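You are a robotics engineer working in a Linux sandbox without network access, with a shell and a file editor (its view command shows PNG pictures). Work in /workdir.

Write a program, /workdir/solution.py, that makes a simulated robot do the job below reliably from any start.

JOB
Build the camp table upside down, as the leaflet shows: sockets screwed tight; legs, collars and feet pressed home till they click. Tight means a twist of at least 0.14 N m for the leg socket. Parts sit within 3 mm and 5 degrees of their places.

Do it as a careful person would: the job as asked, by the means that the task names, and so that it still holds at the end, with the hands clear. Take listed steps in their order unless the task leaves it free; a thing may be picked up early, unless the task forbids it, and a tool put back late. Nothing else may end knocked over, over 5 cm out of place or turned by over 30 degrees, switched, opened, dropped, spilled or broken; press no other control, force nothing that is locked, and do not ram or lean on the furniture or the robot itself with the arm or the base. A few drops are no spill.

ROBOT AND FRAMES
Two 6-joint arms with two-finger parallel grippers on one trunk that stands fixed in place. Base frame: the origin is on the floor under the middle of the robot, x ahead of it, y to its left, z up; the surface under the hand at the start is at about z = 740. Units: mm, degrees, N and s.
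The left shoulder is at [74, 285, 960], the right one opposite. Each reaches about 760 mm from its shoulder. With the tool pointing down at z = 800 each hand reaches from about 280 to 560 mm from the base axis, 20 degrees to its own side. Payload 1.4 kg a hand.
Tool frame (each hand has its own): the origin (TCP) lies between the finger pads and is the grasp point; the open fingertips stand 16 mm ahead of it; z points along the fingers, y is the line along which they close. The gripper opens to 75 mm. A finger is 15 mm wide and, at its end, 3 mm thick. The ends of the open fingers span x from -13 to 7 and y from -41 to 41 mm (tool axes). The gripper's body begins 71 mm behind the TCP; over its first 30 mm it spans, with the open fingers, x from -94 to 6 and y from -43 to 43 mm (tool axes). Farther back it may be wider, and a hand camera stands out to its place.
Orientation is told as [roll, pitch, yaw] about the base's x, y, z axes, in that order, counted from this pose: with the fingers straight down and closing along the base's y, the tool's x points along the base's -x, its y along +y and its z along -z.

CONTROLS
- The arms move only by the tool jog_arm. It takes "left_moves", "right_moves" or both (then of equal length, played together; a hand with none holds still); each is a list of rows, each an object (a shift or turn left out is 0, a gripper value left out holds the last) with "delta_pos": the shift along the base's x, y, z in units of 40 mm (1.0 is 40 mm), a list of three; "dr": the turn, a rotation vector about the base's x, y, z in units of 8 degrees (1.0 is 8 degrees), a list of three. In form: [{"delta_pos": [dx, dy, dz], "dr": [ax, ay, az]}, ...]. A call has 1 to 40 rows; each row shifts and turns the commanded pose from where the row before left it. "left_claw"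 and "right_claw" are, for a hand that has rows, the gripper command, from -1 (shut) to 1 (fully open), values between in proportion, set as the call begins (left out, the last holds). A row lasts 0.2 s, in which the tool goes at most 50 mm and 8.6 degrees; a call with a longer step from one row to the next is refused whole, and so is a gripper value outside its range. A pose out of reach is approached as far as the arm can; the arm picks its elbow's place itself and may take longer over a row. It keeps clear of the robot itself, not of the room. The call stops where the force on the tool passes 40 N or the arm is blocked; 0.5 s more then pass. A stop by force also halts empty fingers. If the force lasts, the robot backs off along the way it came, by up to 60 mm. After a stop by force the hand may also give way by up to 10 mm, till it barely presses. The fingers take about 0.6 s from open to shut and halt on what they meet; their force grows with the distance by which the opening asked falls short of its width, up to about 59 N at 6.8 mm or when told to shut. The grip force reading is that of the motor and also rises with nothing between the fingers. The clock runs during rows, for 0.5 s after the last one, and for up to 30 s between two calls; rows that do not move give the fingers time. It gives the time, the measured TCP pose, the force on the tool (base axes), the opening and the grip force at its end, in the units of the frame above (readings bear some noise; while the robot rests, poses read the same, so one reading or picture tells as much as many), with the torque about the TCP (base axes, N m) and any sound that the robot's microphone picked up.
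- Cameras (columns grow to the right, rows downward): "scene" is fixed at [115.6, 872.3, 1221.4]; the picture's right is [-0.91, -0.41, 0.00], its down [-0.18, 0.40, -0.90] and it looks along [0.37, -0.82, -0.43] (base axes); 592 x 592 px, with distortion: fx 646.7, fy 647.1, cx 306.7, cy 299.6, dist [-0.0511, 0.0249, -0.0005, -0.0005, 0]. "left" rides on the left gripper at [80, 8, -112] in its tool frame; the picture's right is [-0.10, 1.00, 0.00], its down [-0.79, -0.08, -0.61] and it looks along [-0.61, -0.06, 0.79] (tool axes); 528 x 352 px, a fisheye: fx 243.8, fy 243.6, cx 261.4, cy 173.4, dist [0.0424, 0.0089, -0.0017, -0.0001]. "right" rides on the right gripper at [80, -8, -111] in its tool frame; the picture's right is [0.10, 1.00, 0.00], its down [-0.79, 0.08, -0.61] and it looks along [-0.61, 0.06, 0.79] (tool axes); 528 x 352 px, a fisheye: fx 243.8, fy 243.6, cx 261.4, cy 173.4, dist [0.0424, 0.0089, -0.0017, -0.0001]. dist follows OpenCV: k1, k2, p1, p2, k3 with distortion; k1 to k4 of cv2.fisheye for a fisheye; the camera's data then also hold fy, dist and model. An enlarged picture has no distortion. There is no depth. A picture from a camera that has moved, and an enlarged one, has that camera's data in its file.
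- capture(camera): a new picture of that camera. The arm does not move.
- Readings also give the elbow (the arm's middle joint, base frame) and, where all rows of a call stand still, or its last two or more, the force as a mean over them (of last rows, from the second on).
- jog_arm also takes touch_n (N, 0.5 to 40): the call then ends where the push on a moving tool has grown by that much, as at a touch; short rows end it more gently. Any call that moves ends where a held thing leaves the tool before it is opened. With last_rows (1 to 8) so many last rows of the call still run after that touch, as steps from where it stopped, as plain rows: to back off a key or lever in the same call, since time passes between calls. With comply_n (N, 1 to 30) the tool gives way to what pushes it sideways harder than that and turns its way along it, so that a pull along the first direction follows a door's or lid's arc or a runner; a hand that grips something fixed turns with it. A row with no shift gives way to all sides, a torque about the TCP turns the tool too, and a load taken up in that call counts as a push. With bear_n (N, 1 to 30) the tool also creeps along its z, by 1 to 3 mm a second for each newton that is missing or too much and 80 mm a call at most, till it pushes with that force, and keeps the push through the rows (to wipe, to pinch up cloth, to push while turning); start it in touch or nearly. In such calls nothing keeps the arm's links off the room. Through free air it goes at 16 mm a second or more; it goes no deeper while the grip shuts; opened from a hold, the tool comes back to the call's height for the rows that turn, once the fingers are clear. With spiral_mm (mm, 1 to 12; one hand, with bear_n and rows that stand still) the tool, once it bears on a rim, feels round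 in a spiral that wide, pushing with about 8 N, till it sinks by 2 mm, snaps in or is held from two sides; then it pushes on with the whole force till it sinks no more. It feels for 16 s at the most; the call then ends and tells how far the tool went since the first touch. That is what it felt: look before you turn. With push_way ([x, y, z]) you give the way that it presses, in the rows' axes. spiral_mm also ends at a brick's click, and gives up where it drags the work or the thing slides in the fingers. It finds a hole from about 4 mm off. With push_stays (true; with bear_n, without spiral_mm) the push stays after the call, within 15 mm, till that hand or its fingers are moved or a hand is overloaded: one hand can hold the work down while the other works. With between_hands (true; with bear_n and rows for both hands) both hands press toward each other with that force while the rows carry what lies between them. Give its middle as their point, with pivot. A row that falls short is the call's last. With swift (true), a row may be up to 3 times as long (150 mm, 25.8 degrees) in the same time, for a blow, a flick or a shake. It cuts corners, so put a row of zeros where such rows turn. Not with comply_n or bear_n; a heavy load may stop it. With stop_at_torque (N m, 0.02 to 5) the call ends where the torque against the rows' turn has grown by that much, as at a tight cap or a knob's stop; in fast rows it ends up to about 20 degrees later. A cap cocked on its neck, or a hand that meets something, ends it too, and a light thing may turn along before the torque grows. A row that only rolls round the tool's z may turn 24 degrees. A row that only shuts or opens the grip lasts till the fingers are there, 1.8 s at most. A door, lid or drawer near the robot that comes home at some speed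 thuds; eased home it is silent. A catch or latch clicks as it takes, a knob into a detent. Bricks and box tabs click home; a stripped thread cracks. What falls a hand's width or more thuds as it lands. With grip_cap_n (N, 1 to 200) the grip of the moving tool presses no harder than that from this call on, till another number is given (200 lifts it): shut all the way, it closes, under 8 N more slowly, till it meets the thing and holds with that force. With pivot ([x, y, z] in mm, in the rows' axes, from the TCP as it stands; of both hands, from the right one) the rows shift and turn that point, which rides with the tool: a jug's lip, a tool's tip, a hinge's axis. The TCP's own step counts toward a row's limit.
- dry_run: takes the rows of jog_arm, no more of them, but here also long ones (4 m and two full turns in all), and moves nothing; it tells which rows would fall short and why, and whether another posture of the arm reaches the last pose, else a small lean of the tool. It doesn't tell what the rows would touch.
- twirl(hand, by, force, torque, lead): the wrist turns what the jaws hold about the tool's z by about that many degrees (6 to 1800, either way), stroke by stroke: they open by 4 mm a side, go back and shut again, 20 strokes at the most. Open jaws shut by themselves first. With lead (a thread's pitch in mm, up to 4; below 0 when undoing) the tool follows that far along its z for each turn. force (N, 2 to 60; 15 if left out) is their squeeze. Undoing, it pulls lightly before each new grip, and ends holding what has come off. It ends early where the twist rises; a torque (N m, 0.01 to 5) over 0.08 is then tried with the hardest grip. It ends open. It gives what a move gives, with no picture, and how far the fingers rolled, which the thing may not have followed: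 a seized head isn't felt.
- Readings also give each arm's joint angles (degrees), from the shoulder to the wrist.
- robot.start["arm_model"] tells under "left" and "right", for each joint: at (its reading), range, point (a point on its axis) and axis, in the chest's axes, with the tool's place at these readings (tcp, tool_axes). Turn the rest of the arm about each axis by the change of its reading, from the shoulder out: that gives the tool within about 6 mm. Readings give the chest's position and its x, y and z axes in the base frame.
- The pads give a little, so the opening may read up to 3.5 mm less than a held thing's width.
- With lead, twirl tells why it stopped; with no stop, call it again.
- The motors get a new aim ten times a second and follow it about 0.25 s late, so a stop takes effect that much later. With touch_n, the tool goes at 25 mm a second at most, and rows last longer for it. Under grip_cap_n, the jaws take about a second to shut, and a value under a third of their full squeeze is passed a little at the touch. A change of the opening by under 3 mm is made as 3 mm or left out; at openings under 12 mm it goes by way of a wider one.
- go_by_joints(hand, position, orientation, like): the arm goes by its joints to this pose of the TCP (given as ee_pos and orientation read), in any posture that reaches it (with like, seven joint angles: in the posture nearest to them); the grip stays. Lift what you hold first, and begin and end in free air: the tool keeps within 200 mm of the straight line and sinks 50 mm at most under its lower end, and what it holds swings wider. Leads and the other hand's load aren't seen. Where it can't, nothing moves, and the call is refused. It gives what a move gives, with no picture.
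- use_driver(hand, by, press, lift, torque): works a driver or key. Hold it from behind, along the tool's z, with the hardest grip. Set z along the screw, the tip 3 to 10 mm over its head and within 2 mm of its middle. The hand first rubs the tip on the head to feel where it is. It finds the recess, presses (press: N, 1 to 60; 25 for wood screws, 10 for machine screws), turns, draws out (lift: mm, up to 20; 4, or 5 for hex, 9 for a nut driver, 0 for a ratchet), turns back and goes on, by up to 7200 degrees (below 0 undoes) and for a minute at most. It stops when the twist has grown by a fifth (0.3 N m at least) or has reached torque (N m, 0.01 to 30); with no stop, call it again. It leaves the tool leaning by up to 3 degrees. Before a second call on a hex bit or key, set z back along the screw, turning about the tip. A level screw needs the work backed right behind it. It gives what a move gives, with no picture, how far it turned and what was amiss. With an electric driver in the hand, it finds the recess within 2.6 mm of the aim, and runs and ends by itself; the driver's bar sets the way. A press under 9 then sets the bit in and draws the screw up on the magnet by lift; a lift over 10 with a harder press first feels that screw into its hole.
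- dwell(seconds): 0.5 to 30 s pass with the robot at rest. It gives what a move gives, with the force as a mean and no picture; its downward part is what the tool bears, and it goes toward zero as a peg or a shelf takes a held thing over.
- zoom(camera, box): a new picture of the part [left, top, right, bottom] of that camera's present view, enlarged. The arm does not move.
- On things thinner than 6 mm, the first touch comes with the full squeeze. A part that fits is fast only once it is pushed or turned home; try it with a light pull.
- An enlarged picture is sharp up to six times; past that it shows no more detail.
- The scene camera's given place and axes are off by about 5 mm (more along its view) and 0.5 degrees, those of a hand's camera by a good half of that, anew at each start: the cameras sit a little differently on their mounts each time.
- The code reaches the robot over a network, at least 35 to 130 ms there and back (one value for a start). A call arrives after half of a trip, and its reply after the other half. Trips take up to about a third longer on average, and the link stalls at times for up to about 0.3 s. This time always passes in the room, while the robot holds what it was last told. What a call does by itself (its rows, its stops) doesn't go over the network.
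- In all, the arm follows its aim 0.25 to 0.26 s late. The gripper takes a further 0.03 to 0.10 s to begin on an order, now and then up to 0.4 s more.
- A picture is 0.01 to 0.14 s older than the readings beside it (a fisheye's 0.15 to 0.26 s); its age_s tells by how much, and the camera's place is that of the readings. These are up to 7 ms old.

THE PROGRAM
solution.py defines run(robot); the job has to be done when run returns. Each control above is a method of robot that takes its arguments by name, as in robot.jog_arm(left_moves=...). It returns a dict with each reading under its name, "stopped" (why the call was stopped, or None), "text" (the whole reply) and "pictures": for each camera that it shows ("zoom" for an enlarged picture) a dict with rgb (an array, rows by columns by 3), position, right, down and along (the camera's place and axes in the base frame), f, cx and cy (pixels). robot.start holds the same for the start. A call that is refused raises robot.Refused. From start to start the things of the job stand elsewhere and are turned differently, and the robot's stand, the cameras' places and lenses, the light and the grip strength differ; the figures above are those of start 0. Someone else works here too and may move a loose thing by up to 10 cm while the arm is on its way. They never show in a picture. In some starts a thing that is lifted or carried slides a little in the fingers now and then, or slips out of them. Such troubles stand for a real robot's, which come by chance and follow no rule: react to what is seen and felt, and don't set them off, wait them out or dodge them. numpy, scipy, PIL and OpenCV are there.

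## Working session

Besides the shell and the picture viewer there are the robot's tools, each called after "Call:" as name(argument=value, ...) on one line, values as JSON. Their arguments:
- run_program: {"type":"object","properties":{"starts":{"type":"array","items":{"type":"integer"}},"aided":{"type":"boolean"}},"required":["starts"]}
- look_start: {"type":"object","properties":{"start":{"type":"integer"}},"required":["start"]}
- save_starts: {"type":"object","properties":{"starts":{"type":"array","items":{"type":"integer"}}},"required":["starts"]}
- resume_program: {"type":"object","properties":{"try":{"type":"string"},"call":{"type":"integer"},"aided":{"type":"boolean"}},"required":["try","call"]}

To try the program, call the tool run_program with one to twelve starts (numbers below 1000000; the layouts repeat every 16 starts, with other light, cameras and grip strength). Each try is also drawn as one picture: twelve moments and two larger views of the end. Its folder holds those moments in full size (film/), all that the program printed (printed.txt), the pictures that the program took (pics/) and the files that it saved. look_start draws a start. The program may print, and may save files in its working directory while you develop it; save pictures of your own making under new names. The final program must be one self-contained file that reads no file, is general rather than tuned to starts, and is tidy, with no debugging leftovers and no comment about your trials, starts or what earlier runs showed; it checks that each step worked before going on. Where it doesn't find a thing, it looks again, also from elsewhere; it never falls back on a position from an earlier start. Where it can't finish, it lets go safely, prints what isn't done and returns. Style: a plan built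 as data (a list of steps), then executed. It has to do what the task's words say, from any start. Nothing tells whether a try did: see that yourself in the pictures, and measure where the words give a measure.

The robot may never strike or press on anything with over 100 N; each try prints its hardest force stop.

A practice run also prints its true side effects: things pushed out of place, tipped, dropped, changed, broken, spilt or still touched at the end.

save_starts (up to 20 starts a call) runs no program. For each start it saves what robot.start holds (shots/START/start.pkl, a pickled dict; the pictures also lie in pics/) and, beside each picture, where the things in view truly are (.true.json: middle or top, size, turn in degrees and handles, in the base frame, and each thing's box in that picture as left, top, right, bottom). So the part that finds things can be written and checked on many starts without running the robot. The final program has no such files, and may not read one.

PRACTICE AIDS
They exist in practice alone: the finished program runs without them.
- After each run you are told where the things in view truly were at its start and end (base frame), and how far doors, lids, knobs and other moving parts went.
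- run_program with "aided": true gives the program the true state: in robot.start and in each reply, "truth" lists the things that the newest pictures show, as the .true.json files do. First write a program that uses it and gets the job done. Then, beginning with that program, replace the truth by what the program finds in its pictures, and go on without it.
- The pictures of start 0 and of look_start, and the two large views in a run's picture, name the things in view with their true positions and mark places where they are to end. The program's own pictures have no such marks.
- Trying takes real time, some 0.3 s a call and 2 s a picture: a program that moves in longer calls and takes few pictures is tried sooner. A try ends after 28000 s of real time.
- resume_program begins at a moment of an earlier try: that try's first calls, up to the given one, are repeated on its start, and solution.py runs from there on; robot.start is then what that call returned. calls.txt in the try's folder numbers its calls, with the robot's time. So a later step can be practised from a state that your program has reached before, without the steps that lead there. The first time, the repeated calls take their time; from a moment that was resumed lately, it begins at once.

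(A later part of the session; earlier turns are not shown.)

```bash
cd /workdir; cat src/e_arm.py src/f_world.py
```

```text
# ---------------------------------------------------------------- driving an arm and its camera

OPEN, BACK_OFF, MOST_LAG = 75.0, 36.0, 88.0


def read_pose(reply, hand):
    turn = Rotation.from_euler("xyz", reply[hand + "_orientation"], degrees=True).as_matrix()
    return pose(turn @ np.diag([-1.0, 1.0, -1.0]), reply[hand + "_ee_pos"])


def between(start, end, count):
    twist = twist_between(start, end)
    return [nudged(start, twist * k / count) for k in range(1, count + 1)]


class Link:
    """The robot, its newest readings, and how many clicks it has heard."""

    def __init__(self, robot):
        self.robot, self.reply, self.clicks = robot, robot.start, 0

    def call(self, control, **arguments):
        try:
            reply = getattr(self.robot, control)(**arguments)
        except self.robot.Refused as refusal:
            raise Setback(f"{control} was refused: {refusal}") from refusal
        self.reply = {**self.reply, **reply}
        self.clicks += bool(re.search("heard:.*(click|snap)", reply["text"]))
        return reply


class Arm:
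    """One arm. Its aim is the pose it would read if nothing pushed on it; its tool pose is the true one."""

    def __init__(self, link, hand, belief):
        self.link, self.hand, self.belief = link, hand, belief
        self.lens = link.reply["pictures"][hand]
        self.aim, self.lead, self.grasp = self.reading, np.zeros(6), None

    @property
    def reply(self):
        return self.link.reply

    @property
    def reading(self):
        return read_pose(self.reply, self.hand)

    @property
    def joints(self):
        return backward(self.hand, self.reading)

    @property
    def tool(self):
        return self.belief.tool(self.hand, self.joints)

    @property
    def width(self):
        return self.reply[self.hand + "_grip_width"]

    @property
    def holding(self):
        return 0.68 * self.grasp.width < self.width < self.grasp.width + 3

    def play(self, aims, rest=1, **options):
        """Moves the aim through these poses, a row each; every joint is led by what its friction swallows."""
        rows, most = [], np.array([8.5, 49]) * (3 if options.get("swift") else 1)
        for aim in aims:
            for step in between(self.aim, aim, 1 + int(max(norm(twist_between(self.aim, aim).reshape(2, 3)) / (most - (0.8, 11))))):
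                here, there = backward(self.hand, self.aim), backward(self.hand, step)
                lead = np.clip(self.lead + 6 * (there - here), -JOINT_FRICTION, JOINT_FRICTION)
                twist = (twist_between(self.aim, step) + twist_between(forward(self.hand, there), forward(self.hand, there + lead))
                         - twist_between(forward(self.hand, here), forward(self.hand, here + self.lead)))
                count = 1 + int(max(norm(twist.reshape(2, 3)) / most))
                rows += [{"delta_pos": (twist[3:] / 40 / count).tolist(), "dr": (twist[:3] / 8 / count).tolist()}] * count
                self.aim, self.lead = step, lead
        rows += [{}] * rest
        for first in range(0, len(rows), 40):
            if self.link.call("jog_arm", **{self.hand + "_moves": rows[first:first + 40]}, **options)["stopped"]:
                self.aim, self.lead = self.reading, np.zeros(6)
                raise Stopped(f"the {self.hand} arm was stopped: {self.reply['stopped']}")

    def settle(self, goal, within):
        """Corrects for friction and sag till the readings show this pose, or backs off if it is held up."""
        wound = np.zeros(6)
        for turn in range(7):
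            self.aim = self.reading
            error = twist_between(self.aim, goal)
            if (norm(error.reshape(2, 3)) < np.multiply((0.65, 1), within + 0.6 * max(0, turn - 2))).all():
                return
            stuck = norm(error[3:]) > 2.5 and wound[3:] @ unit(error[3:]) > max(8, 2 * norm(error[3:]))
            if stuck or error[5] < -1 and self.reply[self.hand + "_force"][2] > 6:
                self.play([nudged(self.aim, -wound)])
                self.aim = self.reading
                if norm(error[3:]) > within + 4:
                    raise Setback(f"something is in the {self.hand} hand's way")
                return
            self.play([nudged(self.aim, error * (0.7 if turn else 1))])
            wound += error * (0.7 if turn else 1)

    def follow(self, waypoints, pace):
        """Runs through joint angles, at so many mm a row."""
        aims, here = [], self.joints
        for there in waypoints:
            samples = forward(self.hand, np.linspace(here, there, 21))
            steps = twist_between(samples[:-1], samples[1:])
            count = 1 + int(20 * max(norm(steps[:, :3]).max() / 7.4, norm(steps[:, 3:]).max() / pace))
            aims += list(forward(self.hand, np.linspace(here, there, count + 1)[1:]))
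            here = there
        self.aim = self.reading
        self.play(aims)
        self.settle(aims[-1], 6.0)

    def reading_for(self, tool):
        joints = self.belief.joints_for(self.hand, tool)
        if np.min(joint_room(joints)) < -1:
            raise Setback(f"a pose is out of the {self.hand} arm's reach")
        return forward(self.hand, joints)

    def slide(self, tool, within=None, pace=10.0):
        """Moves the tool straight to a true pose, and settles there if a tolerance is given."""
        goal = self.reading_for(tool)
        twist = twist_between(self.aim, goal)
        self.play(between(self.aim, goal, 1 + int(max(norm(twist[:3]) / 5, norm(twist[3:]) / pace))))
        if within:
            self.settle(goal, within)

    def seek(self, tool, depth=3.5):
        """Lets the held part feel its way, pressing lightly, into an opening that it touches at this pose."""
        bias = np.zeros(6)
        for k in range(12):
            goal = moved(tool, np.r_[0.25 * max(0, k - 3) * RING[19 * k % len(RING)], 0])
            self.play([self.pushing(moved(nudged(goal, bias), -3.5 * UP), min(0.4 * k, 1.6))])
            error = twist_between(self.tool, goal)
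            if error[5] > depth:
                self.play([self.reading_for(moved(nudged(tool, bias), -(error[5] + 1) * UP))])
                return True
            bias[:5] += np.clip(0.6 * error[:5], -2, 2) * (error[5] < 1.5)
        return False

    def lower(self, tool, until, stride=8.0):
        """Goes gently down to a height above this pose, or till it is held up; returns the height reached."""
        aimed = self.aim[2, 3] - self.reading[2, 3] + self.tool[2, 3] - tool[2, 3]
        while True:
            height = self.tool[2, 3] - tool[2, 3]
            if height < until + 1 or height - aimed > 7 or aimed < until - 4:
                return height
            aimed -= np.clip(aimed - until + 1, 3, stride)
            self.slide(moved(tool, aimed * UP), pace=4)

    def ease(self):
        """Stops pushing."""
        self.play([self.reading])

    def pushing(self, tool, force):
        """The aim at which the tool, held up at this pose, presses straight down with a force, as far as it can."""
        joints = backward(self.hand, self.reading_for(tool))
        wound = wind_up(self.hand, joints, -force * UP)
        return forward(self.hand, joints + wound * min(1, MOST_LAG / max(lag(self.hand, joints, force), 1)))

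    def press(self, seat):
        """Pushes down harder and harder, then with a short run-up, till something clicks; returns whether it did."""
        def level(above):
            return moved(seat, UP * (self.tool[2, 3] - seat[2, 3] + above))

        clicks, most = self.link.clicks, min(30, MOST_LAG / lag(self.hand, self.joints, 1))
        with contextlib.suppress(Stopped):
            for force in np.linspace(0, most, 2 + int(most / 3))[1:]:
                if self.link.clicks == clicks:
                    self.play([self.pushing(level(0), force)])
        for run_up in (3, 5, 8):
            if self.link.clicks == clicks and self.holding:
                with contextlib.suppress(Stopped):
                    self.ease()
                    self.slide(level(run_up + 3))
                    self.play([self.pushing(moved(seat, -2 * run_up * UP), 0.8 * most)], swift=True)
        return self.link.clicks > clicks

    def grip(self, width, squeeze=200):
        self.play([], rest=3, grip_cap_n=squeeze, **{self.hand + "_claw": float(np.clip(2 * width / OPEN - 1, -1, 1))})

    def pinch(self, squeeze=200):
        self.grip(0, squeeze)
        if not self.holding:
            raise Setback(f"the {self.hand} fingers didn't close on the part as they should")

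    def twist(self, tools):
        """Turns clockwise through these poses with fingers that may slip; returns the degrees turned."""
        before = self.tool
        try:
            self.play(self.reading_for(tools))
        except Stopped:
            if "left the tool" not in self.reply["stopped"]:
                raise
        return (10 - twist_between(before, self.tool)[2]) % 360 - 10

    def view(self, picture):
        view = View(picture, self.belief.camera(self.hand, self.joints))
        for vertices in hand_pieces(self.width + 1):
            view.hide(carry(self.tool, vertices), 1.5)
        return view

    def capture(self):
        return self.view(self.link.call("capture", camera=self.hand)["pictures"][self.hand])

    def zoom(self, points, margin=8):
        """An enlarged picture that shows these points."""
        camera = self.belief.camera(self.hand, self.joints)
        pixels = lens_pixels(self.lens, carry(inverse(camera), points))
        least = max(45, 60 * self.lens["f"] / norm(np.mean(points, 0) - camera[:3, 3]))
        size = np.array(self.lens["rgb"].shape[1::-1])
        half = np.minimum(max(least, np.ptp(pixels, axis=0).max() / 2 + margin), size / 2)
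        middle = np.clip((pixels.min(0) + pixels.max(0)) / 2, half, size - half)
        box = [int(value) for value in np.r_[middle - half, middle + half]]
        return self.view(self.link.call("zoom", camera=self.hand, box=box)["pictures"]["zoom"])

    def find_fingers(self):
        """Fits the open fingers in their own camera's picture, starting from its nominal seat."""
        tips = [("dark", vertices) for vertices in finger_pieces(self.width, FINGER[:3])]
        view = self.zoom(carry(self.tool, [(7, side * self.width / 2, z) for side in (-1, 1) for z in (16, -20)]))
        view.frame, view.hidden[:] = self.belief.seats[self.hand], 0
        return fit_shape([view], tips, np.eye(4), doubt(0.1, 3))
# ---------------------------------------------------------------- what stands where

PARKED = {hand: np.array([0.0, -15.0, 65.0, 80.0, 90.0, 0.0]) for hand in HANDS}
WATCHING = {hand: backward(hand, pointing(40 * SIDE[hand], 10, MOUNT[hand] + (230, 50, 90))) for hand in HANDS}


@dataclass(eq=False)
class Part:
    """A thing with its pose relative to the board, the top or a hand; the slot is the corner it is on.

    While it is held, its refuge is the base, pose and slot that it may fall back to.
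    """
    kind: str
    base: str = "board"
    local: np.ndarray = None
    slot: int = None
    turned: float = 0.0
    done: bool = False
    refuge: tuple = None


def balls(points, radius):
    points = np.reshape(points, (-1, 3))
    return np.c_[points, np.full(len(points), radius)]


def spaced(start, end, step):
    return np.linspace(start, end, 2 + int(np.max(np.abs(np.subtract(end, start))) / step))


@functools.cache
def hand_balls(width):
    """Balls (x, y, z, radius) that cover the fingers, the gripper and its camera, in the tool frame."""
    sections, cover = np.array(FINGER)[::-1], []
    for z in (16, 12, 8, 3, -3, -11, -19, -27, -35, -44, -53, -58, -63):
        least, front, back = (np.interp(z, sections[:, 0], sections[:, k]) for k in (1, 2, 3))
        step, radius = (5, 0) if z > -12 else (11, 2)
        face = np.vstack([spaced((7, 0, z), (least, 0, z), step), spaced((7, front, z), (least, back, z), step)])
        cover += [balls((face + [0, width / 2, 0]) * [1, side, 1], radius) for side in (1, -1)]
    half = max(43, width / 2 + 26) - 7
    for z in (-71, -93):
        cover.append(balls([(x, y, z) for x in spaced(-87, 0, 16) for y in spaced(-half, half, 16)], 11))
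    cover.append(balls(spaced((-TOOL_OFFSET, 0, -120), (-TOOL_OFFSET, 0, -190), 25), 36))
    cover.append(balls(spaced((-10, 0, -128), (75, 0, -122), 12), 13))
    cover.append(balls(carry(EYE, [(x, y, z) for x in (-15, 0, 15) for y in (-15, 0, 15) for z in (-5, -18)]), 7))
    return np.vstack(cover)


@functools.cache
def part_balls(kind):
    cover = []
    for start, end, radius in SHAPES[kind].cylinders:
        axis = spaced(start, end, 7)
        thin = radius < 9
        cover.append(balls(axis if thin else axis[:, None] + np.c_[radius * RING[::4], np.zeros(12)], radius * thin))
    return np.vstack(cover)


def carry_balls(frames, cover):
    centres = cover[:, :3] @ np.swapaxes(frames[..., :3, :3], -1, -2) + frames[..., None, :3, 3]
    return np.concatenate([centres, np.broadcast_to(cover[:, 3:], centres.shape[:-1] + (1,))], -1)


def link_balls(hand, joints):
    """Balls that cover the elbow, the forearm and the wrist."""
    _, points, axes = chain(hand, joints)
    elbow, wrist, cross = (points[..., k, :] for k in (2, 3, 4))
    centres = [elbow + share * (wrist - elbow) for share in np.linspace(0, 1, 6)]
    centres += [cross, cross - 62 * SIDE[hand] * axes[..., 4, :]]
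    return np.concatenate([np.stack(centres, -2), np.full(elbow.shape[:-1] + (len(centres), 1), 48.0)], -1)


def signed_distance(beyond):
    return norm(np.maximum(beyond, 0)) + np.minimum(beyond.max(-1), 0)


class Obstacles:
    """Boxes (frame, low corner, high corner) and cylinders (start, end, radius)."""

    FAR = 25.0

    def __init__(self, boxes, cylinders):
        self.boxes = [(inverse(frame @ shift(*np.add(low, high) / 2)), np.subtract(high, low) / 2)
                      for frame, low, high in boxes]
        starts, ends, self.radii = (np.array(column, float) for column in zip(*cylinders))
        self.centres, self.axes, self.halves = (starts + ends) / 2, unit(ends - starts), norm(ends - starts) / 2

    def gap(self, covers):
        """The least distance from each set of balls to any obstacle, up to FAR."""
        gaps = np.full(len(covers), self.FAR)
        for first in range(0, len(covers), 64):
            some = covers[first:first + 64].astype(np.float32)
            points, radii = some[..., :3].reshape(-1, 3), some[..., 3].ravel()
            least = np.full(len(points), self.FAR, np.float32)
            for back, half in self.boxes:
                beyond = np.abs(points @ back[:3, :3].T.astype(np.float32) + back[:3, 3].astype(np.float32)) - half
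                near = np.flatnonzero(np.maximum(np.maximum(beyond[:, 0], beyond[:, 1]), beyond[:, 2]) < radii + self.FAR)
                least[near] = np.minimum(least[near], signed_distance(beyond[near]) - radii[near])
            reach = np.hypot(self.halves, self.radii) + self.FAR
            rows, k = np.nonzero(cdist(points, self.centres) < reach + radii[:, None])
            offset = points[rows] - self.centres[k]
            along = np.sum(offset * self.axes[k], -1)
            aside = norm(offset - along[:, None] * self.axes[k])
            distance = signed_distance(np.c_[aside - self.radii[k], np.abs(along) - self.halves[k]]) - radii[rows]
            np.minimum.at(least, rows, distance.astype(np.float32))
            gaps[first:first + 64] = least.reshape(len(some), -1).min(1)
        return gaps


class World:
    """The known things. Whim is how much chance the planner adds to its costs, to try another way after a setback."""

    def __init__(self, belief, arms):
        self.belief, self.arms, self.whim = belief, arms, 0.0
        self.parts = [Part(kind, "board", shift(*cup)) for cup in CUPS for kind in ("cup", "leg")]
        self.parts += [Part("stud", "top", shift(*corner, TOP_THICK), slot) for slot, corner in enumerate(CORNERS)]
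        self.parts += [Part(kind, "board", shift(0, y, 7)) for kind, y in CRADLES]

    def base(self, name):
        return self.arms[name].tool if name in HANDS else getattr(self.belief, name)

    def frame(self, part):
        return self.base(part.base) @ part.local

    def mouth(self, part):
        return carry(self.frame(part), SHAPES[part.kind].mouth)

    def middle(self, part):
        return carry(self.frame(part), SHAPES[part.kind].middle)

    def ground(self, frame):
        return "top" if self.level(frame[:3, 3]) > self.belief.board[2, 3] else "board"

    def put(self, part, frame, hand=None):
        part.base = hand or self.ground(frame)
        part.local = inverse(self.base(part.base)) @ frame

    def without(self, parts):
        world = copy.copy(self)
        world.parts = [part for part in self.parts if part not in parts]
        return world

    def fitted(self, kind, slot):
        return next((part for part in self.parts if (part.kind, part.slot) == (kind, slot)), None)

    def stack(self, part):
        """A part and whatever shares its upright axis."""
        return [other for other in self.parts if norm((self.frame(other) - self.frame(part))[:2, 3]) < 6]

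    def level(self, points, radius=0.0):
        """The height of the highest surface within a radius of each point."""
        board, top = self.belief.board, self.belief.top
        on_top, on_board = ((np.abs(carry(inverse(frame), points)[..., :2]) < half + radius).all(-1)
                            for frame, half in ((top, TOP_HALF), (board, BOARD_HALF)))
        return board[2, 3] + np.where(on_top, TOP_THICK, np.where(on_board, 0, -BOARD_THICK))

    def rest(self, kind, frame, radius=0.0):
        """This pose, raised or lowered until the part touches what is under it."""
        corners = carry(frame, SHAPES[kind].vertices)
        corners = np.vstack([corners, (corners[len(RING):] + corners[:-len(RING)]) / 2])
        return moved(frame, UP * (self.level(corners, radius) - corners[:, 2]).max())

    def room(self, cover):
        """How far some balls are from the nearest known thing."""
        return self.obstacles(surfaces=False).gap(cover[None])[0]

    def loose(self, kind):
        return [part for part in self.parts if part.kind == kind and part.slot is None]

    def held(self, hand):
        return next((part for part in self.parts if part.base == hand), None)

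    def mask(self, view, skip=(), within=np.inf):
        """Hides the arms and the known things, as far as they are within a distance of the camera."""
        bodies = [carry(self.belief.board @ LEAFLET[0], block(*LEAFLET[1:]))]
        bodies += [carry(self.frame(part), vertices[::1 + len(vertices) // 16]) for part in self.parts
                   if part not in skip for _, vertices in SHAPES[part.kind].pieces]
        for arm in self.arms.values():
            bodies += [ball[:3] + block((-35,) * 3, (35,) * 3) for ball in link_balls(arm.hand, arm.joints)[:6]]
            if view.distance(self.belief.camera(arm.hand, arm.joints)[:3, 3]) > 30:
                bodies += [carry(arm.tool, vertices) for vertices in hand_pieces(arm.width) + [CAMERA_BODY]]
        for vertices in bodies:
            if view.distance(vertices.mean(0)) < within:
                view.hide(vertices, 2.5)

    def obstacles(self, hand=None, skip=(), surfaces=True, postures=None):
        """What is in a hand's way now, or once the other arm has taken up one of these postures."""
        board, top = self.belief.board, self.belief.top
        boxes = [(board @ LEAFLET[0], *LEAFLET[1:]),
                 (board, (-900, -900, -500), (900, TABLE_LOW[1] + 10, 900)),
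                 (np.eye(4), (-100, -440, 800), (170, 440, 880))]
        if surfaces:
            boxes += [(board, (TABLE_LOW[0], -900, -90), (900, 900, -BOARD_THICK)),
                      (board, (*-BOARD_HALF, -20), (*BOARD_HALF, 0)), (top, (*-TOP_HALF, -9), (*TOP_HALF, TOP_THICK))]
        cylinders = [(*carry(self.frame(part), [start, end]), radius) for part in self.parts
                     if part not in skip and part.base != hand for start, end, radius in SHAPES[part.kind].cylinders]
        cylinders += [(*carry(top, [(x, -100, TOP_THICK), (x, 100, TOP_THICK)]), 3.5) for x in (-43, 43)]
        cylinders += [(*carry(board, [(x, y, 0), (x, y, 14)]), 9) for kind, y in CRADLES
                      for x in (18 - SHAPES[kind].rod, SHAPES[kind].rod - 18)]
        for other in self.arms.values():
            if hand and other.hand != hand:
                joints = postures[other.hand] if postures else other.joints
                points, tool = chain(other.hand, joints)[1], self.belief.tool(other.hand, joints)
                cylinders += [(points[k], points[k + 1] + 40 * unit(points[k + 1] - points[k]), 65) for k in (1, 2, 3)]
                cylinders += [(*carry(tool, [(-44, 0, -200), (-30, 0, 20)]), 100), (*carry(tool, [(0, 0, -120), (115, 0, -120)]), 40)]
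        return Obstacles(boxes, cylinders)

    def standoff(self, hand, tool):
        """A tool pose drawn back, within reach, till nothing is between the fingers or near their tips."""
        tools = np.array([tool @ shift(z=-back) for back in np.arange(0, 100, 12)])
        tools = tools[:max(1, np.cumprod(joint_room(self.belief.joints_for(hand, tools, 2)) > 1).sum())]
        fingers = hand_balls(0)[hand_balls(0)[:, 3] <= 2]
        clear = self.obstacles(hand, surfaces=False, postures=PARKED).gap(carry_balls(tools, fingers)) > 8
        least = min(3, len(tools) - 1)
        return tools[least + clear[least:].argmax()]

    def gaps(self, obstacles, hand, joints, width, load=None, spare=0.0):
        """Clearances of an arm in these postures; load is the kind and tool-frame pose of what it holds."""
        cover = hand_balls(round(width))
        cover = cover + np.outer(cover[:, 3] > 0, [0, 0, 0, spare])
        if load:
            cover = np.vstack([cover, carry_balls(load[1], part_balls(load[0]))])
        tools = self.belief.tool(hand, joints)
        return obstacles.gap(np.concatenate([carry_balls(tools, cover), link_balls(hand, joints)], -2))
```

```bash
cd /workdir; cat src/g_plan.py src/h_find.py
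```

```text
# ---------------------------------------------------------------- grips, routes and paths

LIFT, HOVER = 34.0, 14.0
REGRIP = 1.2
CHANCE = np.random.default_rng(0)


@dataclass
class Grasp:
    """The tool's pose in a part's frame, the width held, the opening to come with, and how poor a hold it is."""
    frame: np.ndarray
    width: float
    opening: float
    cost: float


def in_view(points, width):
    """Whether the hand's camera has a free sight of these tool-frame points."""
    local = carry(inverse(EYE), points)
    framed = np.abs(np.arctan2(local[:, :2], local[:, 2:])) < np.radians([50, 37])
    free = angle((points - EYE[:3, 3]) * [1, 0, 1], UP) < (50 if width > 11 else 27)
    return framed.all(-1) & free


def rod_grasps(shape):
    """Pinches of a brace's rod, deep ones for a cradle and shallow ones for a level surface."""
    low, high, width = shape.bands[0]
    found = []
    for turn, roll, tilt, floor in itertools.product((0, 180), range(-45, 46, 15), range(-45, 46, 15), (-4.5, 1.7)):
        opening = width + (14 if abs(roll) < 20 and floor < 0 else 7)
        tool = shift(z=5) @ spin(EX, roll) @ pointing(turn, tilt, (0, 0, 0))
        lowest = carry(tool, block((-5.6, -opening / 2 - 2.7, 0), (7, opening / 2 + 2.7, 0)))[:, 2].min()
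        reach = min(7.0, (lowest - floor) / -tool[2, 2])
        grip = reach + 6 * math.tan(math.radians(abs(tilt)))
        cost = abs(roll) / 60 + abs(tilt) / 150 + 2 / max(grip, 0.1) + 1.0 * (floor > 0)
        found += [Grasp(shift(along) @ tool @ shift(z=reach - 16), width, opening, cost + abs(along) / 120)
                  for along in np.linspace(low + 16, high - 16, 5) if grip > 3]
    return found


@functools.cache
def grasps(kind):
    """A spread of pinches in which the fingers have a line of contact and touch nothing else."""
    shape = SHAPES[kind]
    if shape.rod:
        return rod_grasps(shape)
    body, sections, found = Obstacles([], shape.cylinders), np.array(FINGER)[::-1], []
    for (low, high, width), tilt in itertools.product(shape.bands, range(-140, 141, 10)):
        line = balls(np.outer(np.arange(low + 0.25, high, 0.5), UP), 0)
        cover = hand_balls(round(width + 1.5))
        fingers, rest = cover[cover[:, 3] <= 2] * [1, 1, 1, 0], cover[cover[:, 3] > 2]
        short = high - low < 25
        heights = spaced(low - 2, high + 2, 1) if short else spaced(low + 9, high - 9, 25)
        tools = np.array([pointing(0, tilt, (0, 0, height)) @ shift(z=-depth) for height in heights for depth in (2, 6, 9.5)])
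        x, _, z = np.moveaxis(carry_balls(inverse(tools), line)[..., :3], -1, 0)
        inside = np.minimum(np.minimum(16 - z, 7 - x), 0.8 * (x - np.interp(z, sections[:, 0], sections[:, 1])))
        contact = np.minimum(np.sum(np.clip((inside - 1) / 3, 0, 1) * (z > -25), -1) / 2, 14)
        placed = carry_balls(tools, fingers)
        fine = (contact > 3.4) & (body.gap(placed) > 0) & (body.gap(carry_balls(tools, rest)) > 3)
        if abs(tilt) < 70:
            fine &= placed[..., 2].min(-1) > 2.4
        tips = (tools @ shift(z=16))[:, :3, 3]
        merit = np.where(fine, contact + 0.02 * (tips[:, 2] - 5 * np.abs(tips[:, 0])), -np.inf)
        for _ in range(4):
            k = merit.argmax()
            if np.isfinite(merit[k]):
                unseen = not in_view(carry(inverse(tools[k]), [[0, 0, shape.middle[2] * short]]), width)[0]
                found.append(Grasp(tools[k], width, width + 14, 4 / contact[k] + 1.5 * unseen))
                merit[norm(tips - tips[k]) < (2.9 if short else 12)] = -np.inf
    if kind == "socket":
        found += [Grasp(shift(*shape.middle) @ spin(EX, side) @ pointing(0, 0, (0, 0, 13)), 40, 54, 0.9) for side in (-90, 90)]
    return found


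@functools.cache
def rough_grasps(kind):
    """Narrow and slanted pinches, only good for getting a part out of a tight place."""
    shape = SHAPES[kind]
    found = []
    for grasp, slant in itertools.product(grasps(kind), (0,) if shape.long else (-22, -11, 0, 11, 22)):
        frame = shift(*shape.middle) @ spin(EX, slant) @ shift(*-shape.middle) @ grasp.frame
        across = carry(inverse(frame), shape.vertices)[:, 1]
        width = np.ptp(across) if slant else grasp.width
        frame = frame @ shift(y=(across.min() + across.max()) / 2 * bool(slant))
        found.append(Grasp(frame, width, round(width + 7), grasp.cost + abs(slant) / 20))
    return found


def strain(joints, least=3.0):
    room = joint_room(joints)
    awkward = np.abs(joints[..., 4:] - [90, 0]).sum(-1) / 300 + np.maximum(0, 65 - joints[..., 2]) / 60
    return np.where(room > least, np.maximum(0, 1 - room / 18), np.inf) + awkward


class Stance:
    """A pose of a part, maybe on supports that it is slid onto, and what coming and going there costs each hand.

    The costs, by grasp and symmetry, begin as hopeful guesses and are checked on demand.
    """

    def __init__(self, world, part, frame, rise=LIFT, supports=(), force=0.0, extra=0.0, spare=0.0, choices=None,
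                 postures=PARKED):
        rise = world.mouth(supports[0])[2] - frame[2, 3] + HOVER if supports else rise
        self.world, self.part, self.frame, self.rise, self.supports = world, part, frame, rise, supports
        self.force, self.extra, self.spare, self.postures = force, extra, spare, postures
        self.grasps = choices or grasps(part.kind)
        self.tools = frame @ SHAPES[part.kind].symmetries @ np.array([grasp.frame for grasp in self.grasps])[:, None]
        self.openings = np.array([grasp.opening for grasp in self.grasps])
        heights = self.tools[..., 2, :] @ np.array([(7, 0, 16, 1), (-5.6, 0, 16, 1), (-94, 0, -63, 1), (87, 0, -120, 1)]).T
        sideways = np.abs(self.tools[..., 2, 1])
        tips = heights[..., :2].min(-1) - sideways * (self.openings[:, None] / 2 + 2.7)
        body = np.minimum(heights[..., 2] - 43 * sideways, heights[..., 3] - 19) + BOARD_THICK
        above = np.minimum(tips, body) > world.level(carry(frame, SHAPES[part.kind].middle), -20) + 1.5
        self.costs, self.checked, self.obstacles = {}, {}, {}
        for hand in HANDS:
            self.costs[hand], self.checked[hand] = np.full(above.shape, np.inf), np.zeros(above.shape, bool)
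            guess = world.belief.guess_joints(hand, np.array([self.tools[above], moved(self.tools[above], rise * UP)]))
            self.costs[hand][above] = strain(guess, -3).max(0) + extra

    def check(self, hand, indices, count=3):
        """Checks the most hopeful symmetries of these grasps for reach and clearance, also on the way up and back."""
        costs, world = self.costs[hand], self.world
        best = np.argsort(costs[indices], axis=1)[:, :count]
        rows, columns = np.repeat(indices, best.shape[1]), best.ravel()
        fresh = np.isfinite(costs[rows, columns]) & ~self.checked[hand][rows, columns]
        rows, columns = rows[fresh], columns[fresh]
        if not len(rows):
            return
        if hand not in self.obstacles:
            self.obstacles[hand] = world.obstacles(hand, [self.part], postures=self.postures)
        tools = self.tools[rows, columns]
        ways = [moved(tools, share * self.rise * UP) for share in (0, 0.5, 1)] + [tools @ shift(z=-share * BACK_OFF) for share in (0.5, 1)]
        joints = world.belief.joints_for(hand, np.array(ways), 2)
        pressed, give = joints[0] + wind_up(hand, joints[0], -self.force * UP), lag(hand, joints[0], self.force) / MOST_LAG
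        found = strain(joints, 3 + self.spare).max(0) + self.extra
        found += np.where(joint_room(pressed) > 0, give + 2 * np.maximum(0, give - 1), 3)
        least = np.full(len(rows), np.inf)
        for posture, opening in itertools.product(joints, set(self.openings[rows])):
            alive = np.isfinite(found) & (least > 1.5) & (self.openings[rows] == opening)
            if alive.any():
                gaps = world.gaps(self.obstacles[hand], hand, posture[alive], opening, spare=self.spare)
                least[alive] = np.minimum(least[alive], gaps)
        found += 0.5 * np.maximum(0, 1 - least / 10) + 1.0 * np.maximum(0, 1 - least / 4)
        costs[rows, columns] = np.where(least > 1.5, found, np.inf)
        self.checked[hand][rows, columns] = True

    def hopes(self):
        """Costs by hand, grasp and symmetry; unchecked ones count as a little worse than guessed."""
        return np.array([self.costs[hand] + 0.3 * ~self.checked[hand] for hand in HANDS])

    def best(self, hand):
        """The cheapest cost and tool pose for one hand."""
        while True:
            hopes = self.hopes()[HANDS.index(hand)]
            g, k = np.unravel_index(hopes.argmin(), hopes.shape)
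            if np.isinf(hopes[g, k]) or self.checked[hand][g, k]:
                return hopes[g, k], self.tools[g, k]
            self.check(hand, np.argsort(hopes.min(1))[:8])


@dataclass
class Move:
    """One grip; pick is the tool's pose in the part's frame."""
    hand: str
    grasp: Grasp
    pick: np.ndarray
    target: Stance


def cheapest_moves(start, stops, goals, limit=np.inf):
    """The cheapest chain of grips from a stance to a goal, by way of any stops, and its cost."""
    if not goals:
        return [], np.inf
    nodes = [start, *stops, *goals]
    own = np.array([grasp.cost for grasp in start.grasps]) + REGRIP
    own = own + start.world.whim * (CHANCE.random((2, len(own))) + CHANCE.random((2, 1)))
    hopes = np.array([node.hopes().min(-1) for node in nodes], np.float32)
    lengths = np.array([(hope + own + hopes).min((1, 2)) for hope in hopes])
    while True:
        graph = np.where(np.isfinite(lengths), lengths, 0)
        graph[-len(goals):] = 0
        costs, before = dijkstra(graph, indices=0, return_predecessors=True)
        path = [len(nodes) - len(goals) + costs[-len(goals):].argmin()]
        if not costs[path[0]] < limit:
            return [], np.inf
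        while path[0]:
            path.insert(0, before[path[0]])
        moves = []
        for i, j in zip(path, path[1:]):
            both = hopes[i] + own + hopes[j]
            h, g = np.unravel_index(both.argmin(), both.shape)
            hand, picks = HANDS[h], {k: nodes[k].hopes()[h, g].argmin() for k in (i, j)}
            if all(nodes[k].checked[hand][g, picks[k]] for k in (i, j)):
                moves.append(Move(hand, start.grasps[g], inverse(nodes[i].frame) @ nodes[i].tools[g, picks[i]], nodes[j]))
                continue
            for k in (i, j):
                nodes[k].check(hand, np.argsort(both[h])[:min(8, np.isfinite(both[h]).sum())])
                hopes[k] = nodes[k].hopes().min(-1)
                lengths[k] = lengths[:, k] = (hopes[k] + own + hopes).min((1, 2))
            break
        else:
            return moves, costs[path[-1]]


def free_spots(world, part, anchors, heading=0):
    """Level places with room around them for a part, one near each anchor and well apart."""
    shape, board = SHAPES[part.kind], world.belief.board
    length = 2 * shape.rod or shape.height * (part.kind == "leg")
    reach = 20 if length else shape.height / 2 + 12
    offsets = spaced(-length / 2, length / 2, 25)[:, None] * (rotation(heading * UP) @ EX)
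    spots = carry(board, [(x, y, 0) for x in range(-130, 131, 13) for y in range(-520, 400, 13)])
    ends = spots[:, None] + offsets[[0, len(offsets) // 2, -1]]
    spots[:, 2] = world.level(ends, reach + 4).max(1)
    spots = spots[spots[:, 2] == world.level(ends, -reach - 4).min(1)]
    obstacles = world.obstacles(skip=[part], surfaces=False)
    room = obstacles.gap(balls(spots[:, None] + offsets + 12 * UP, reach).reshape(len(spots), -1, 4))
    wide = obstacles.gap(balls(spots + 90 * UP, 60)[:, None])
    costs, chosen = np.where(room > 4, -room / 25 - wide / 50, np.inf), []
    for anchor in anchors:
        if np.isfinite(costs).any():
            chosen.append(spots[np.argmin(costs + norm((spots - anchor)[:, :2]) / 150)])
            costs[norm(spots - chosen[-1]) < 45] = np.inf
    return chosen


def stages(world, part, goal, choices=None):
    """Stances in which a part can be set down to be gripped anew."""
    shape, board, top = SHAPES[part.kind], world.belief.board, world.belief.top
    anchors = np.array([(*xy, goal[2]) for xy in ((420, 0), (420, -220), goal[:2], (400, 120), (450, 300))])
    if shape.rod:
        frames = [board @ shift(0, y, 7) for kind, y in CRADLES if kind == part.kind]
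        if part.kind == "short brace" and not world.loose("long brace"):
            frames += [top @ shift(0, y, home("long brace", 0)[2, 3] + 8.5) for y in (0, -50, 50)]
        frames += [resting(part.kind, 0, heading, spot) for heading in (0, 90, 45, 135)
                   for spot in free_spots(world, part, anchors, heading)]
    elif part.kind == "leg":
        frames = [resting(part.kind, 90, heading + turn, spot) for heading in range(0, 180, 30)
                  for spot in free_spots(world, part, anchors[:2], heading) for turn in (0, 180)]
    else:
        spots = free_spots(world, part, np.vstack([anchors] * 2))
        frames = [resting(part.kind, 0, 0, spot) for spot in spots]
        frames += [resting(part.kind, shape.tilts[1], heading, spot) for spot in spots[:2] for heading in range(0, 360, 45)]
    taken = [world.frame(other) for other in world.parts if other.kind == part.kind and other.base not in HANDS]
    places = [(frame, []) for frame in frames] + [(world.frame(cup), [cup]) for cup in world.loose("cup") if part.kind == "leg"]
    for frame, supports in places:
        if all(norm(other[:3, 3] - frame[:3, 3]) > 20 or angle(other[:3, 2], frame[:3, 2]) > 20 for other in taken):
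            yield Stance(world, part, frame, supports=supports, spare=3, choices=choices)


def route(world, part, goals):
    """The moves that take a part to one of its goals; none if there is no way."""
    start = Stance(world, part, world.frame(part))
    moves, cost = cheapest_moves(start, [], goals)
    if goals and cost > 4.5:
        longer, _ = cheapest_moves(start, list(stages(world, part, goals[0].frame[:3, 3])), goals, cost - 0.5)
        moves = longer or moves
    return moves


def havens(world, part, choices=None):
    """Stances in which a part is out of the way; a leg waits best in a socket."""
    sockets = [other for other in world.parts if other.kind == "socket" and other.done and not world.fitted("leg", other.slot)]
    if part.kind == "leg" and sockets:
        return [Stance(world, part, world.belief.top @ home("leg", socket.slot), supports=[socket]) for socket in sockets]
    return [stance for stance in stages(world, part, world.middle(part), choices)
            if norm(stance.frame[:3, 3] - world.middle(part)) > 80]


def rough_move(world, part):
    """A move that gets a part out of a tight place, if there is one."""
    choices = rough_grasps(part.kind)
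    moves, _ = cheapest_moves(Stance(world, part, world.frame(part), choices=choices), [], havens(world, part, choices))
    return moves[0] if moves else None


def blocker(world, part):
    """One of the fewest loose things that keep a part from being taken, if it can be moved itself."""
    near = sorted((other for kind in STOCK for other in world.loose(kind) if other is not part),
                  key=lambda other: norm((world.middle(other) - world.middle(part))[:2]))[:4]
    for group in (group for count in (1, 2, 3) for group in itertools.combinations(near, count)):
        start = Stance(world.without(group), part, world.frame(part))
        if any(start.best(hand)[0] < 2.5 + len(group) for hand in HANDS):
            for other in group:
                if route(world, other, havens(world, other)):
                    return other
    return None


def firmest_move(world, part):
    """The grip that suits best for pressing a part where it stands."""
    start, goal = (Stance(world, part, world.frame(part), 0, force=25) for _ in range(2))
    moves, _ = cheapest_moves(start, [], [goal])
    if not moves:
        raise Setback(f"the {part.kind} can't be gripped where it stands")
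    return moves[0]


def longest_stroke(world, part, frame):
    """The hand, the grasp and the clockwise run of spins, in degrees, that turn a socket best."""
    upper = {round(angle(grasp.frame[:3, 2], -UP)): replace(grasp, opening=44) for grasp in grasps(part.kind)[::-1]
             if grasp.frame[2, 3] > 25 and grasp.frame[0, 2] >= 0 and grasp.frame[2, 2] < -0.45}
    stance, best = Stance(world, part, frame, 5, spare=3, choices=list(upper.values()), postures=WATCHING), (0.0, None)
    for hand in HANDS:
        stance.check(hand, np.arange(len(upper)), 36)
        for (tilt, grasp), costs in zip(upper.items(), stance.costs[hand]):
            for first, count in itertools.product(range(36), range(4, 19)):
                merit = np.sum(1.3 - costs[(first - np.arange(count)) % 36]) * (1 - tilt / 120)
                if merit > best[0]:
                    best = (merit, (hand, grasp, 10.0 * (first - np.arange(count))))
    if not best[0]:
        raise Setback("there is no room to turn the socket")
    return best[1]


def joint_span(start, end):
    """About how far the hand travels between two postures, in mm."""
    return norm((end - start) * [9, 8, 6, 4, 3.5, 2.5])


def find_path(world, hand, goal, width, load, margin):
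    """Joint waypoints to a goal posture, by way of raised postures where the straight way is blocked."""
    start, obstacles = world.arms[hand].joints, world.obstacles(hand)
    ends = np.array([start, goal])
    tight = world.gaps(obstacles, hand, ends, width, load) - 1.5

    @functools.cache
    def free(i, j):
        samples = np.linspace(nodes[i], nodes[j], 2 + int(joint_span(nodes[i], nodes[j]) / 12))
        needed = np.minimum(margin, (tight + 0.15 * joint_span(ends, samples[:, None])).min(-1))
        return all((world.gaps(obstacles, hand, samples[k::4], width, load) >= needed[k::4]).all()
                   for k in range(min(4, len(samples))))

    tools = world.belief.tool(hand, ends)
    lifts = [np.array([0, -a, -b, c, 0, 0]) for a, b, c in ((12, 0, 6), (25, 0, 12), (25, 20, 30), (45, -10, 20))]
    near = [[joints + lift for lift in lifts]
            + [world.belief.joints_for(hand, moved(tool, up * UP - back * unit((tool[:3, 3] - MOUNT[hand]) * [1, 1, 0])), 2)
               for up, back in ((40, 0), (90, 0), (150, 0), (40, 60), (110, 70), (200, 80))]
            + [world.belief.joints_for(hand, tool @ shift(z=-70), 2)] for joints, tool in zip(ends, tools)]
    nodes = [start, goal] + [joints for side in near for joints in side if joint_room(joints) > 1]
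    nodes += list(np.clip(CHANCE.normal(ends.mean(0) - [0, 25, 5, 0, 0, 0], [20, 15, 20, 25, 20, 30], (12, 6)),
                          JOINT_LOW + 5, JOINT_HIGH - 5))
    nodes = np.array(nodes)
    usable = np.r_[True, True, world.gaps(obstacles, hand, nodes[2:], width, load) > min(margin, tight.min() + 5)]
    lengths = np.where(usable & usable[:, None], joint_span(nodes, nodes[:, None]) + 40, np.inf)
    while True:
        _, before = dijkstra(np.where(np.isfinite(lengths), lengths, 0), indices=1, return_predecessors=True)
        if before[0] < 0:
            return None
        path = [0]
        while path[-1] != 1:
            path.append(before[path[-1]])
        blocked = next((edge for edge in zip(path, path[1:]) if not free(*edge)), None)
        if blocked is None:
            return nodes[path[1:]]
        lengths[blocked], lengths[blocked[::-1]] = np.inf, np.inf


def viewpoints(world, hand, targets, distance, seen_from=(), skip=(), beside=None):
    """Postures from which a hand's camera has a free view of some points, best first.

    The view is steep, or from the side where it is to watch the arm beside it at work.
    """
    target = np.mean(targets, 0)
    turns = np.array([pointing(heading, tilt, (0, 0, 0)) for heading in range(-120, 121, 15) for tilt in range(-15, 96, 10)])
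    rays = np.concatenate([turns[:, :3, :3] @ rotation(-a * EY)[:, 2] for a in (12, 27)] * 4)
    ranges = np.repeat(distance * np.array([1, 1.25, 1.5, 1.8]), len(rays) // 4)
    eyes = target - rays * ranges[:, None]
    turns = np.concatenate([turns] * 8)
    joints = world.belief.joints_for(hand, moved(turns, eyes - turns[:, :3, :3] @ EYE[:3, 3]), 2)
    costs = (strain(joints) + np.abs(angle(rays, -UP) - (60 if beside else 0)) / 40 + ranges / distance
             + np.abs(joints[:, 4:] - [90, 0]).sum(-1) / 200 + joint_span(joints, world.arms[hand].joints) / 1500)
    for eye in seen_from:
        costs += 2 * np.maximum(0, 1 - angle(rays, target - eye) / 30)
        if beside:
            costs += 1.5 * np.abs(unit(rays[:, :2]) @ unit((target - eye)[:2])) ** 2 / len(seen_from)
    order = np.argsort(costs)[:min(400, np.isfinite(costs).sum())]
    order = order[world.gaps(world.obstacles(hand, postures=None if beside else PARKED), hand, joints[order], OPEN) > 20][:80]
    things = world.obstacles(skip=skip, surfaces=False)
    for point in targets if len(order) else ():
        sights = point + (eyes[order] - point)[:, None] * np.linspace(0.08, 1, 30)[:, None]
        hidden = things.gap(balls(sights, 12).reshape(-1, 30, 4)) < 0
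        if beside:
            cover = np.vstack([carry_balls(beside.tool, hand_balls(round(beside.width))), link_balls(beside.hand, beside.joints)])
            hidden |= (cdist(sights.reshape(-1, 3), cover[:, :3]) < cover[:, 3] + 9).reshape(len(order), -1).any(1)
        costs[order] += 1.5 * hidden
    return list(joints[order[np.argsort(costs[order])]])
# ---------------------------------------------------------------- finding loose parts

FAIR_FIT = {"socket": 0.58, "leg": 0.5, "long brace": 0.55, "short brace": 0.55, "collar": 0.45, "foot": 0.68}
SURVEY = [(-40, -280), (-60, -440), (-165, -130), (120, -470), (190, -300), (-165, -330), (-150, -530), (-165, 60),
          (0, 0), (60, -540), (200, -420), (-165, 250), (0, 300), (140, 100), (0, 480), (220, 330), (-160, 480)]


def disc(diameter):
    return cv2.getStructuringElement(cv2.MORPH_ELLIPSE, (diameter, diameter))


def suspects(world, view):
    """Places where something unknown stands out from the table, clearest first, with the kinds it may be."""
    xs, ys = np.arange(TABLE_LOW[0] + 4, 330, 2.0), np.arange(TABLE_LOW[1] + 10, TABLE_HIGH[1], 2.0)
    ground = carry(world.belief.board, np.stack(np.broadcast_arrays(xs[:, None], ys[None], 4.0), -1))
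    pixels, rays = view.project(ground), ground - view.frame[:3, 3]
    colour = view.sample(view.image, pixels)
    seen = (view.sample(view.hidden, pixels, 1) == 0) & (angle(rays, -UP) < 52) & (angle(rays, view.frame[:3, 2]) < 55)
    light = np.log(colour.max(-1) + 10) * seen
    darkness = cv2.morphologyEx(light.astype(np.float32), cv2.MORPH_BLACKHAT, disc(27)) / 0.3 * greyness(colour)
    on_wood = cv2.morphologyEx(np.where(seen, tint(colour, "blue"), 9).astype(np.float32), cv2.MORPH_TOPHAT, disc(19))
    cues = [(tint(colour, "blue") - 0.4, ["collar"]), (tint(colour, "orange") - 0.9, ["leg"]),
            (np.maximum(darkness, on_wood * greyness(colour)), ["socket", "foot"]), (darkness, ["long brace", "short brace"])]
    found = []
    for cue, kinds in cues:
        cue = cv2.morphologyEx((cue * seen).astype(np.float32), cv2.MORPH_OPEN, disc(3))
        cue = cv2.GaussianBlur(cue, (0, 0), 2.0)
        for i, j in np.argwhere((cue > 0.4) & (cue == cv2.dilate(cue, disc(19)))):
            near = (slice(max(i - 9, 0), i + 10), slice(max(j - 9, 0), j + 10))
            found.append((cue[i, j], np.average(ground[near], (0, 1), cue[near].clip(0) ** 2), kinds))
    return [entry[1:] for entry in sorted(found, key=lambda entry: -entry[0])]


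def leans(kind, frame):
    return min(abs(angle(frame[:3, 2], UP) - tilt) for tilt in SHAPES[kind].tilts) > 7


def refine(world, view, kind, frame):
    """Fits a part from a close guess, which first sinks along the line of sight till it rests on something."""
    sight = carry(frame, SHAPES[kind].middle) - view.frame[:3, 3]
    tries = (moved(frame, sight / sight[2] * rise) for rise in range(-18, 19))
    frame = next((low for low in tries if world.rest(kind, low, -1.5)[2, 3] < low[2, 3] + 0.5), frame)
    tilt = 6 if leans(kind, frame) else 0.7
    return fit_shape([view], SHAPES[kind].pieces, world.rest(kind, frame, -1.5), doubt([tilt, tilt, 4], [1.5, 1.5, 0.8]),
                     SHAPES[kind].middle)


def lying_at(world, kind, point, tilts):
    """Poses in which a part may lie if its most striking place is at a point."""
    shape = SHAPES[kind]
    striking = np.array([shape.rod, 0, min(shape.middle[2], 44)])
    frames = [resting(kind, tilt, heading, point) for tilt in tilts
              for heading in (range(0, 360, 3 if shape.long else 12) if tilt % 180 or shape.rod else [0])]
    return [(kind, world.rest(kind, moved(frame, frame[:3, :3] @ (shape.middle - striking)))) for frame in frames]


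def identify(world, view, point, kinds):
    """The kind and fit that best explain what lies at a point, in any pose that it can rest in."""
    def fits(candidates, count):
        chosen = []
        for _, kind, frame in search(view, candidates, 28):
            if len(chosen) < count and all(kind != other or angle(frame[:3, 2], known[:3, 2]) > 25 for other, known in chosen):
                chosen.append((kind, frame))
        return [(kind, refine(world, view, kind, frame)) for kind, frame in chosen]

    def merit(entry):
        kind, fit = entry
        return fit.quality + 0.1 * (kind == "socket") + 0.05 * (fit.frame[2, 2] > 0.9) - 0.06 * leans(kind, fit.frame)

    found = fits([guess for kind in kinds for guess in lying_at(world, kind, point, SHAPES[kind].tilts)], 4)
    if world.level(point, 30) != world.level(point, -30) and not SHAPES[kinds[0]].long:
        found += fits([guess for kind in kinds for guess in lying_at(world, kind, point, (20, 40, 60, 78, 112, 128))], 2)
    return max(found, key=merit)


def shown(view, kind, frame):
    """The share of a part that a picture shows."""
    return view.sees(carry(frame, SHAPES[kind].vertices)).mean()


def refit(world, view, part):
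    """Fits a known part anew: a loose one may lie a little aside, a fitted one may sit too high."""
    shape, before = SHAPES[part.kind], world.frame(part)
    if part.slot is not None:
        seat = world.belief.top @ home(part.kind, part.slot)
        play = world.mouth(world.fitted(*supports_of(part.kind, part.slot)[0]))[2] - seat[2, 3]
        fits = [fit_shape([view], shape.pieces, moved(seat, rise * UP), doubt([0.3, 2 if shape.rod else 0.3, 0.3], [0.8, 0.8, 3], seat[:3, :3]))
                for rise in np.arange(1, play, 8)]
        return max(fits, key=lambda fit: fit.quality)
    if shape.long:
        return fit_shape([view], shape.pieces, before, doubt([0.7, 0.7, 2], [2.5, 2.5, 0.7]), shape.middle)
    middle = world.middle(part)
    turns = (-12, -6, 0, 6, 12) if before[2, 2] < 0.99 else (0,)
    guesses = [(part.kind, pose(at=middle) @ spin(UP, turn) @ moved(before, -middle)) for turn in turns]
    return refine(world, view, part.kind, search(view, guesses, 10)[0][2])
```

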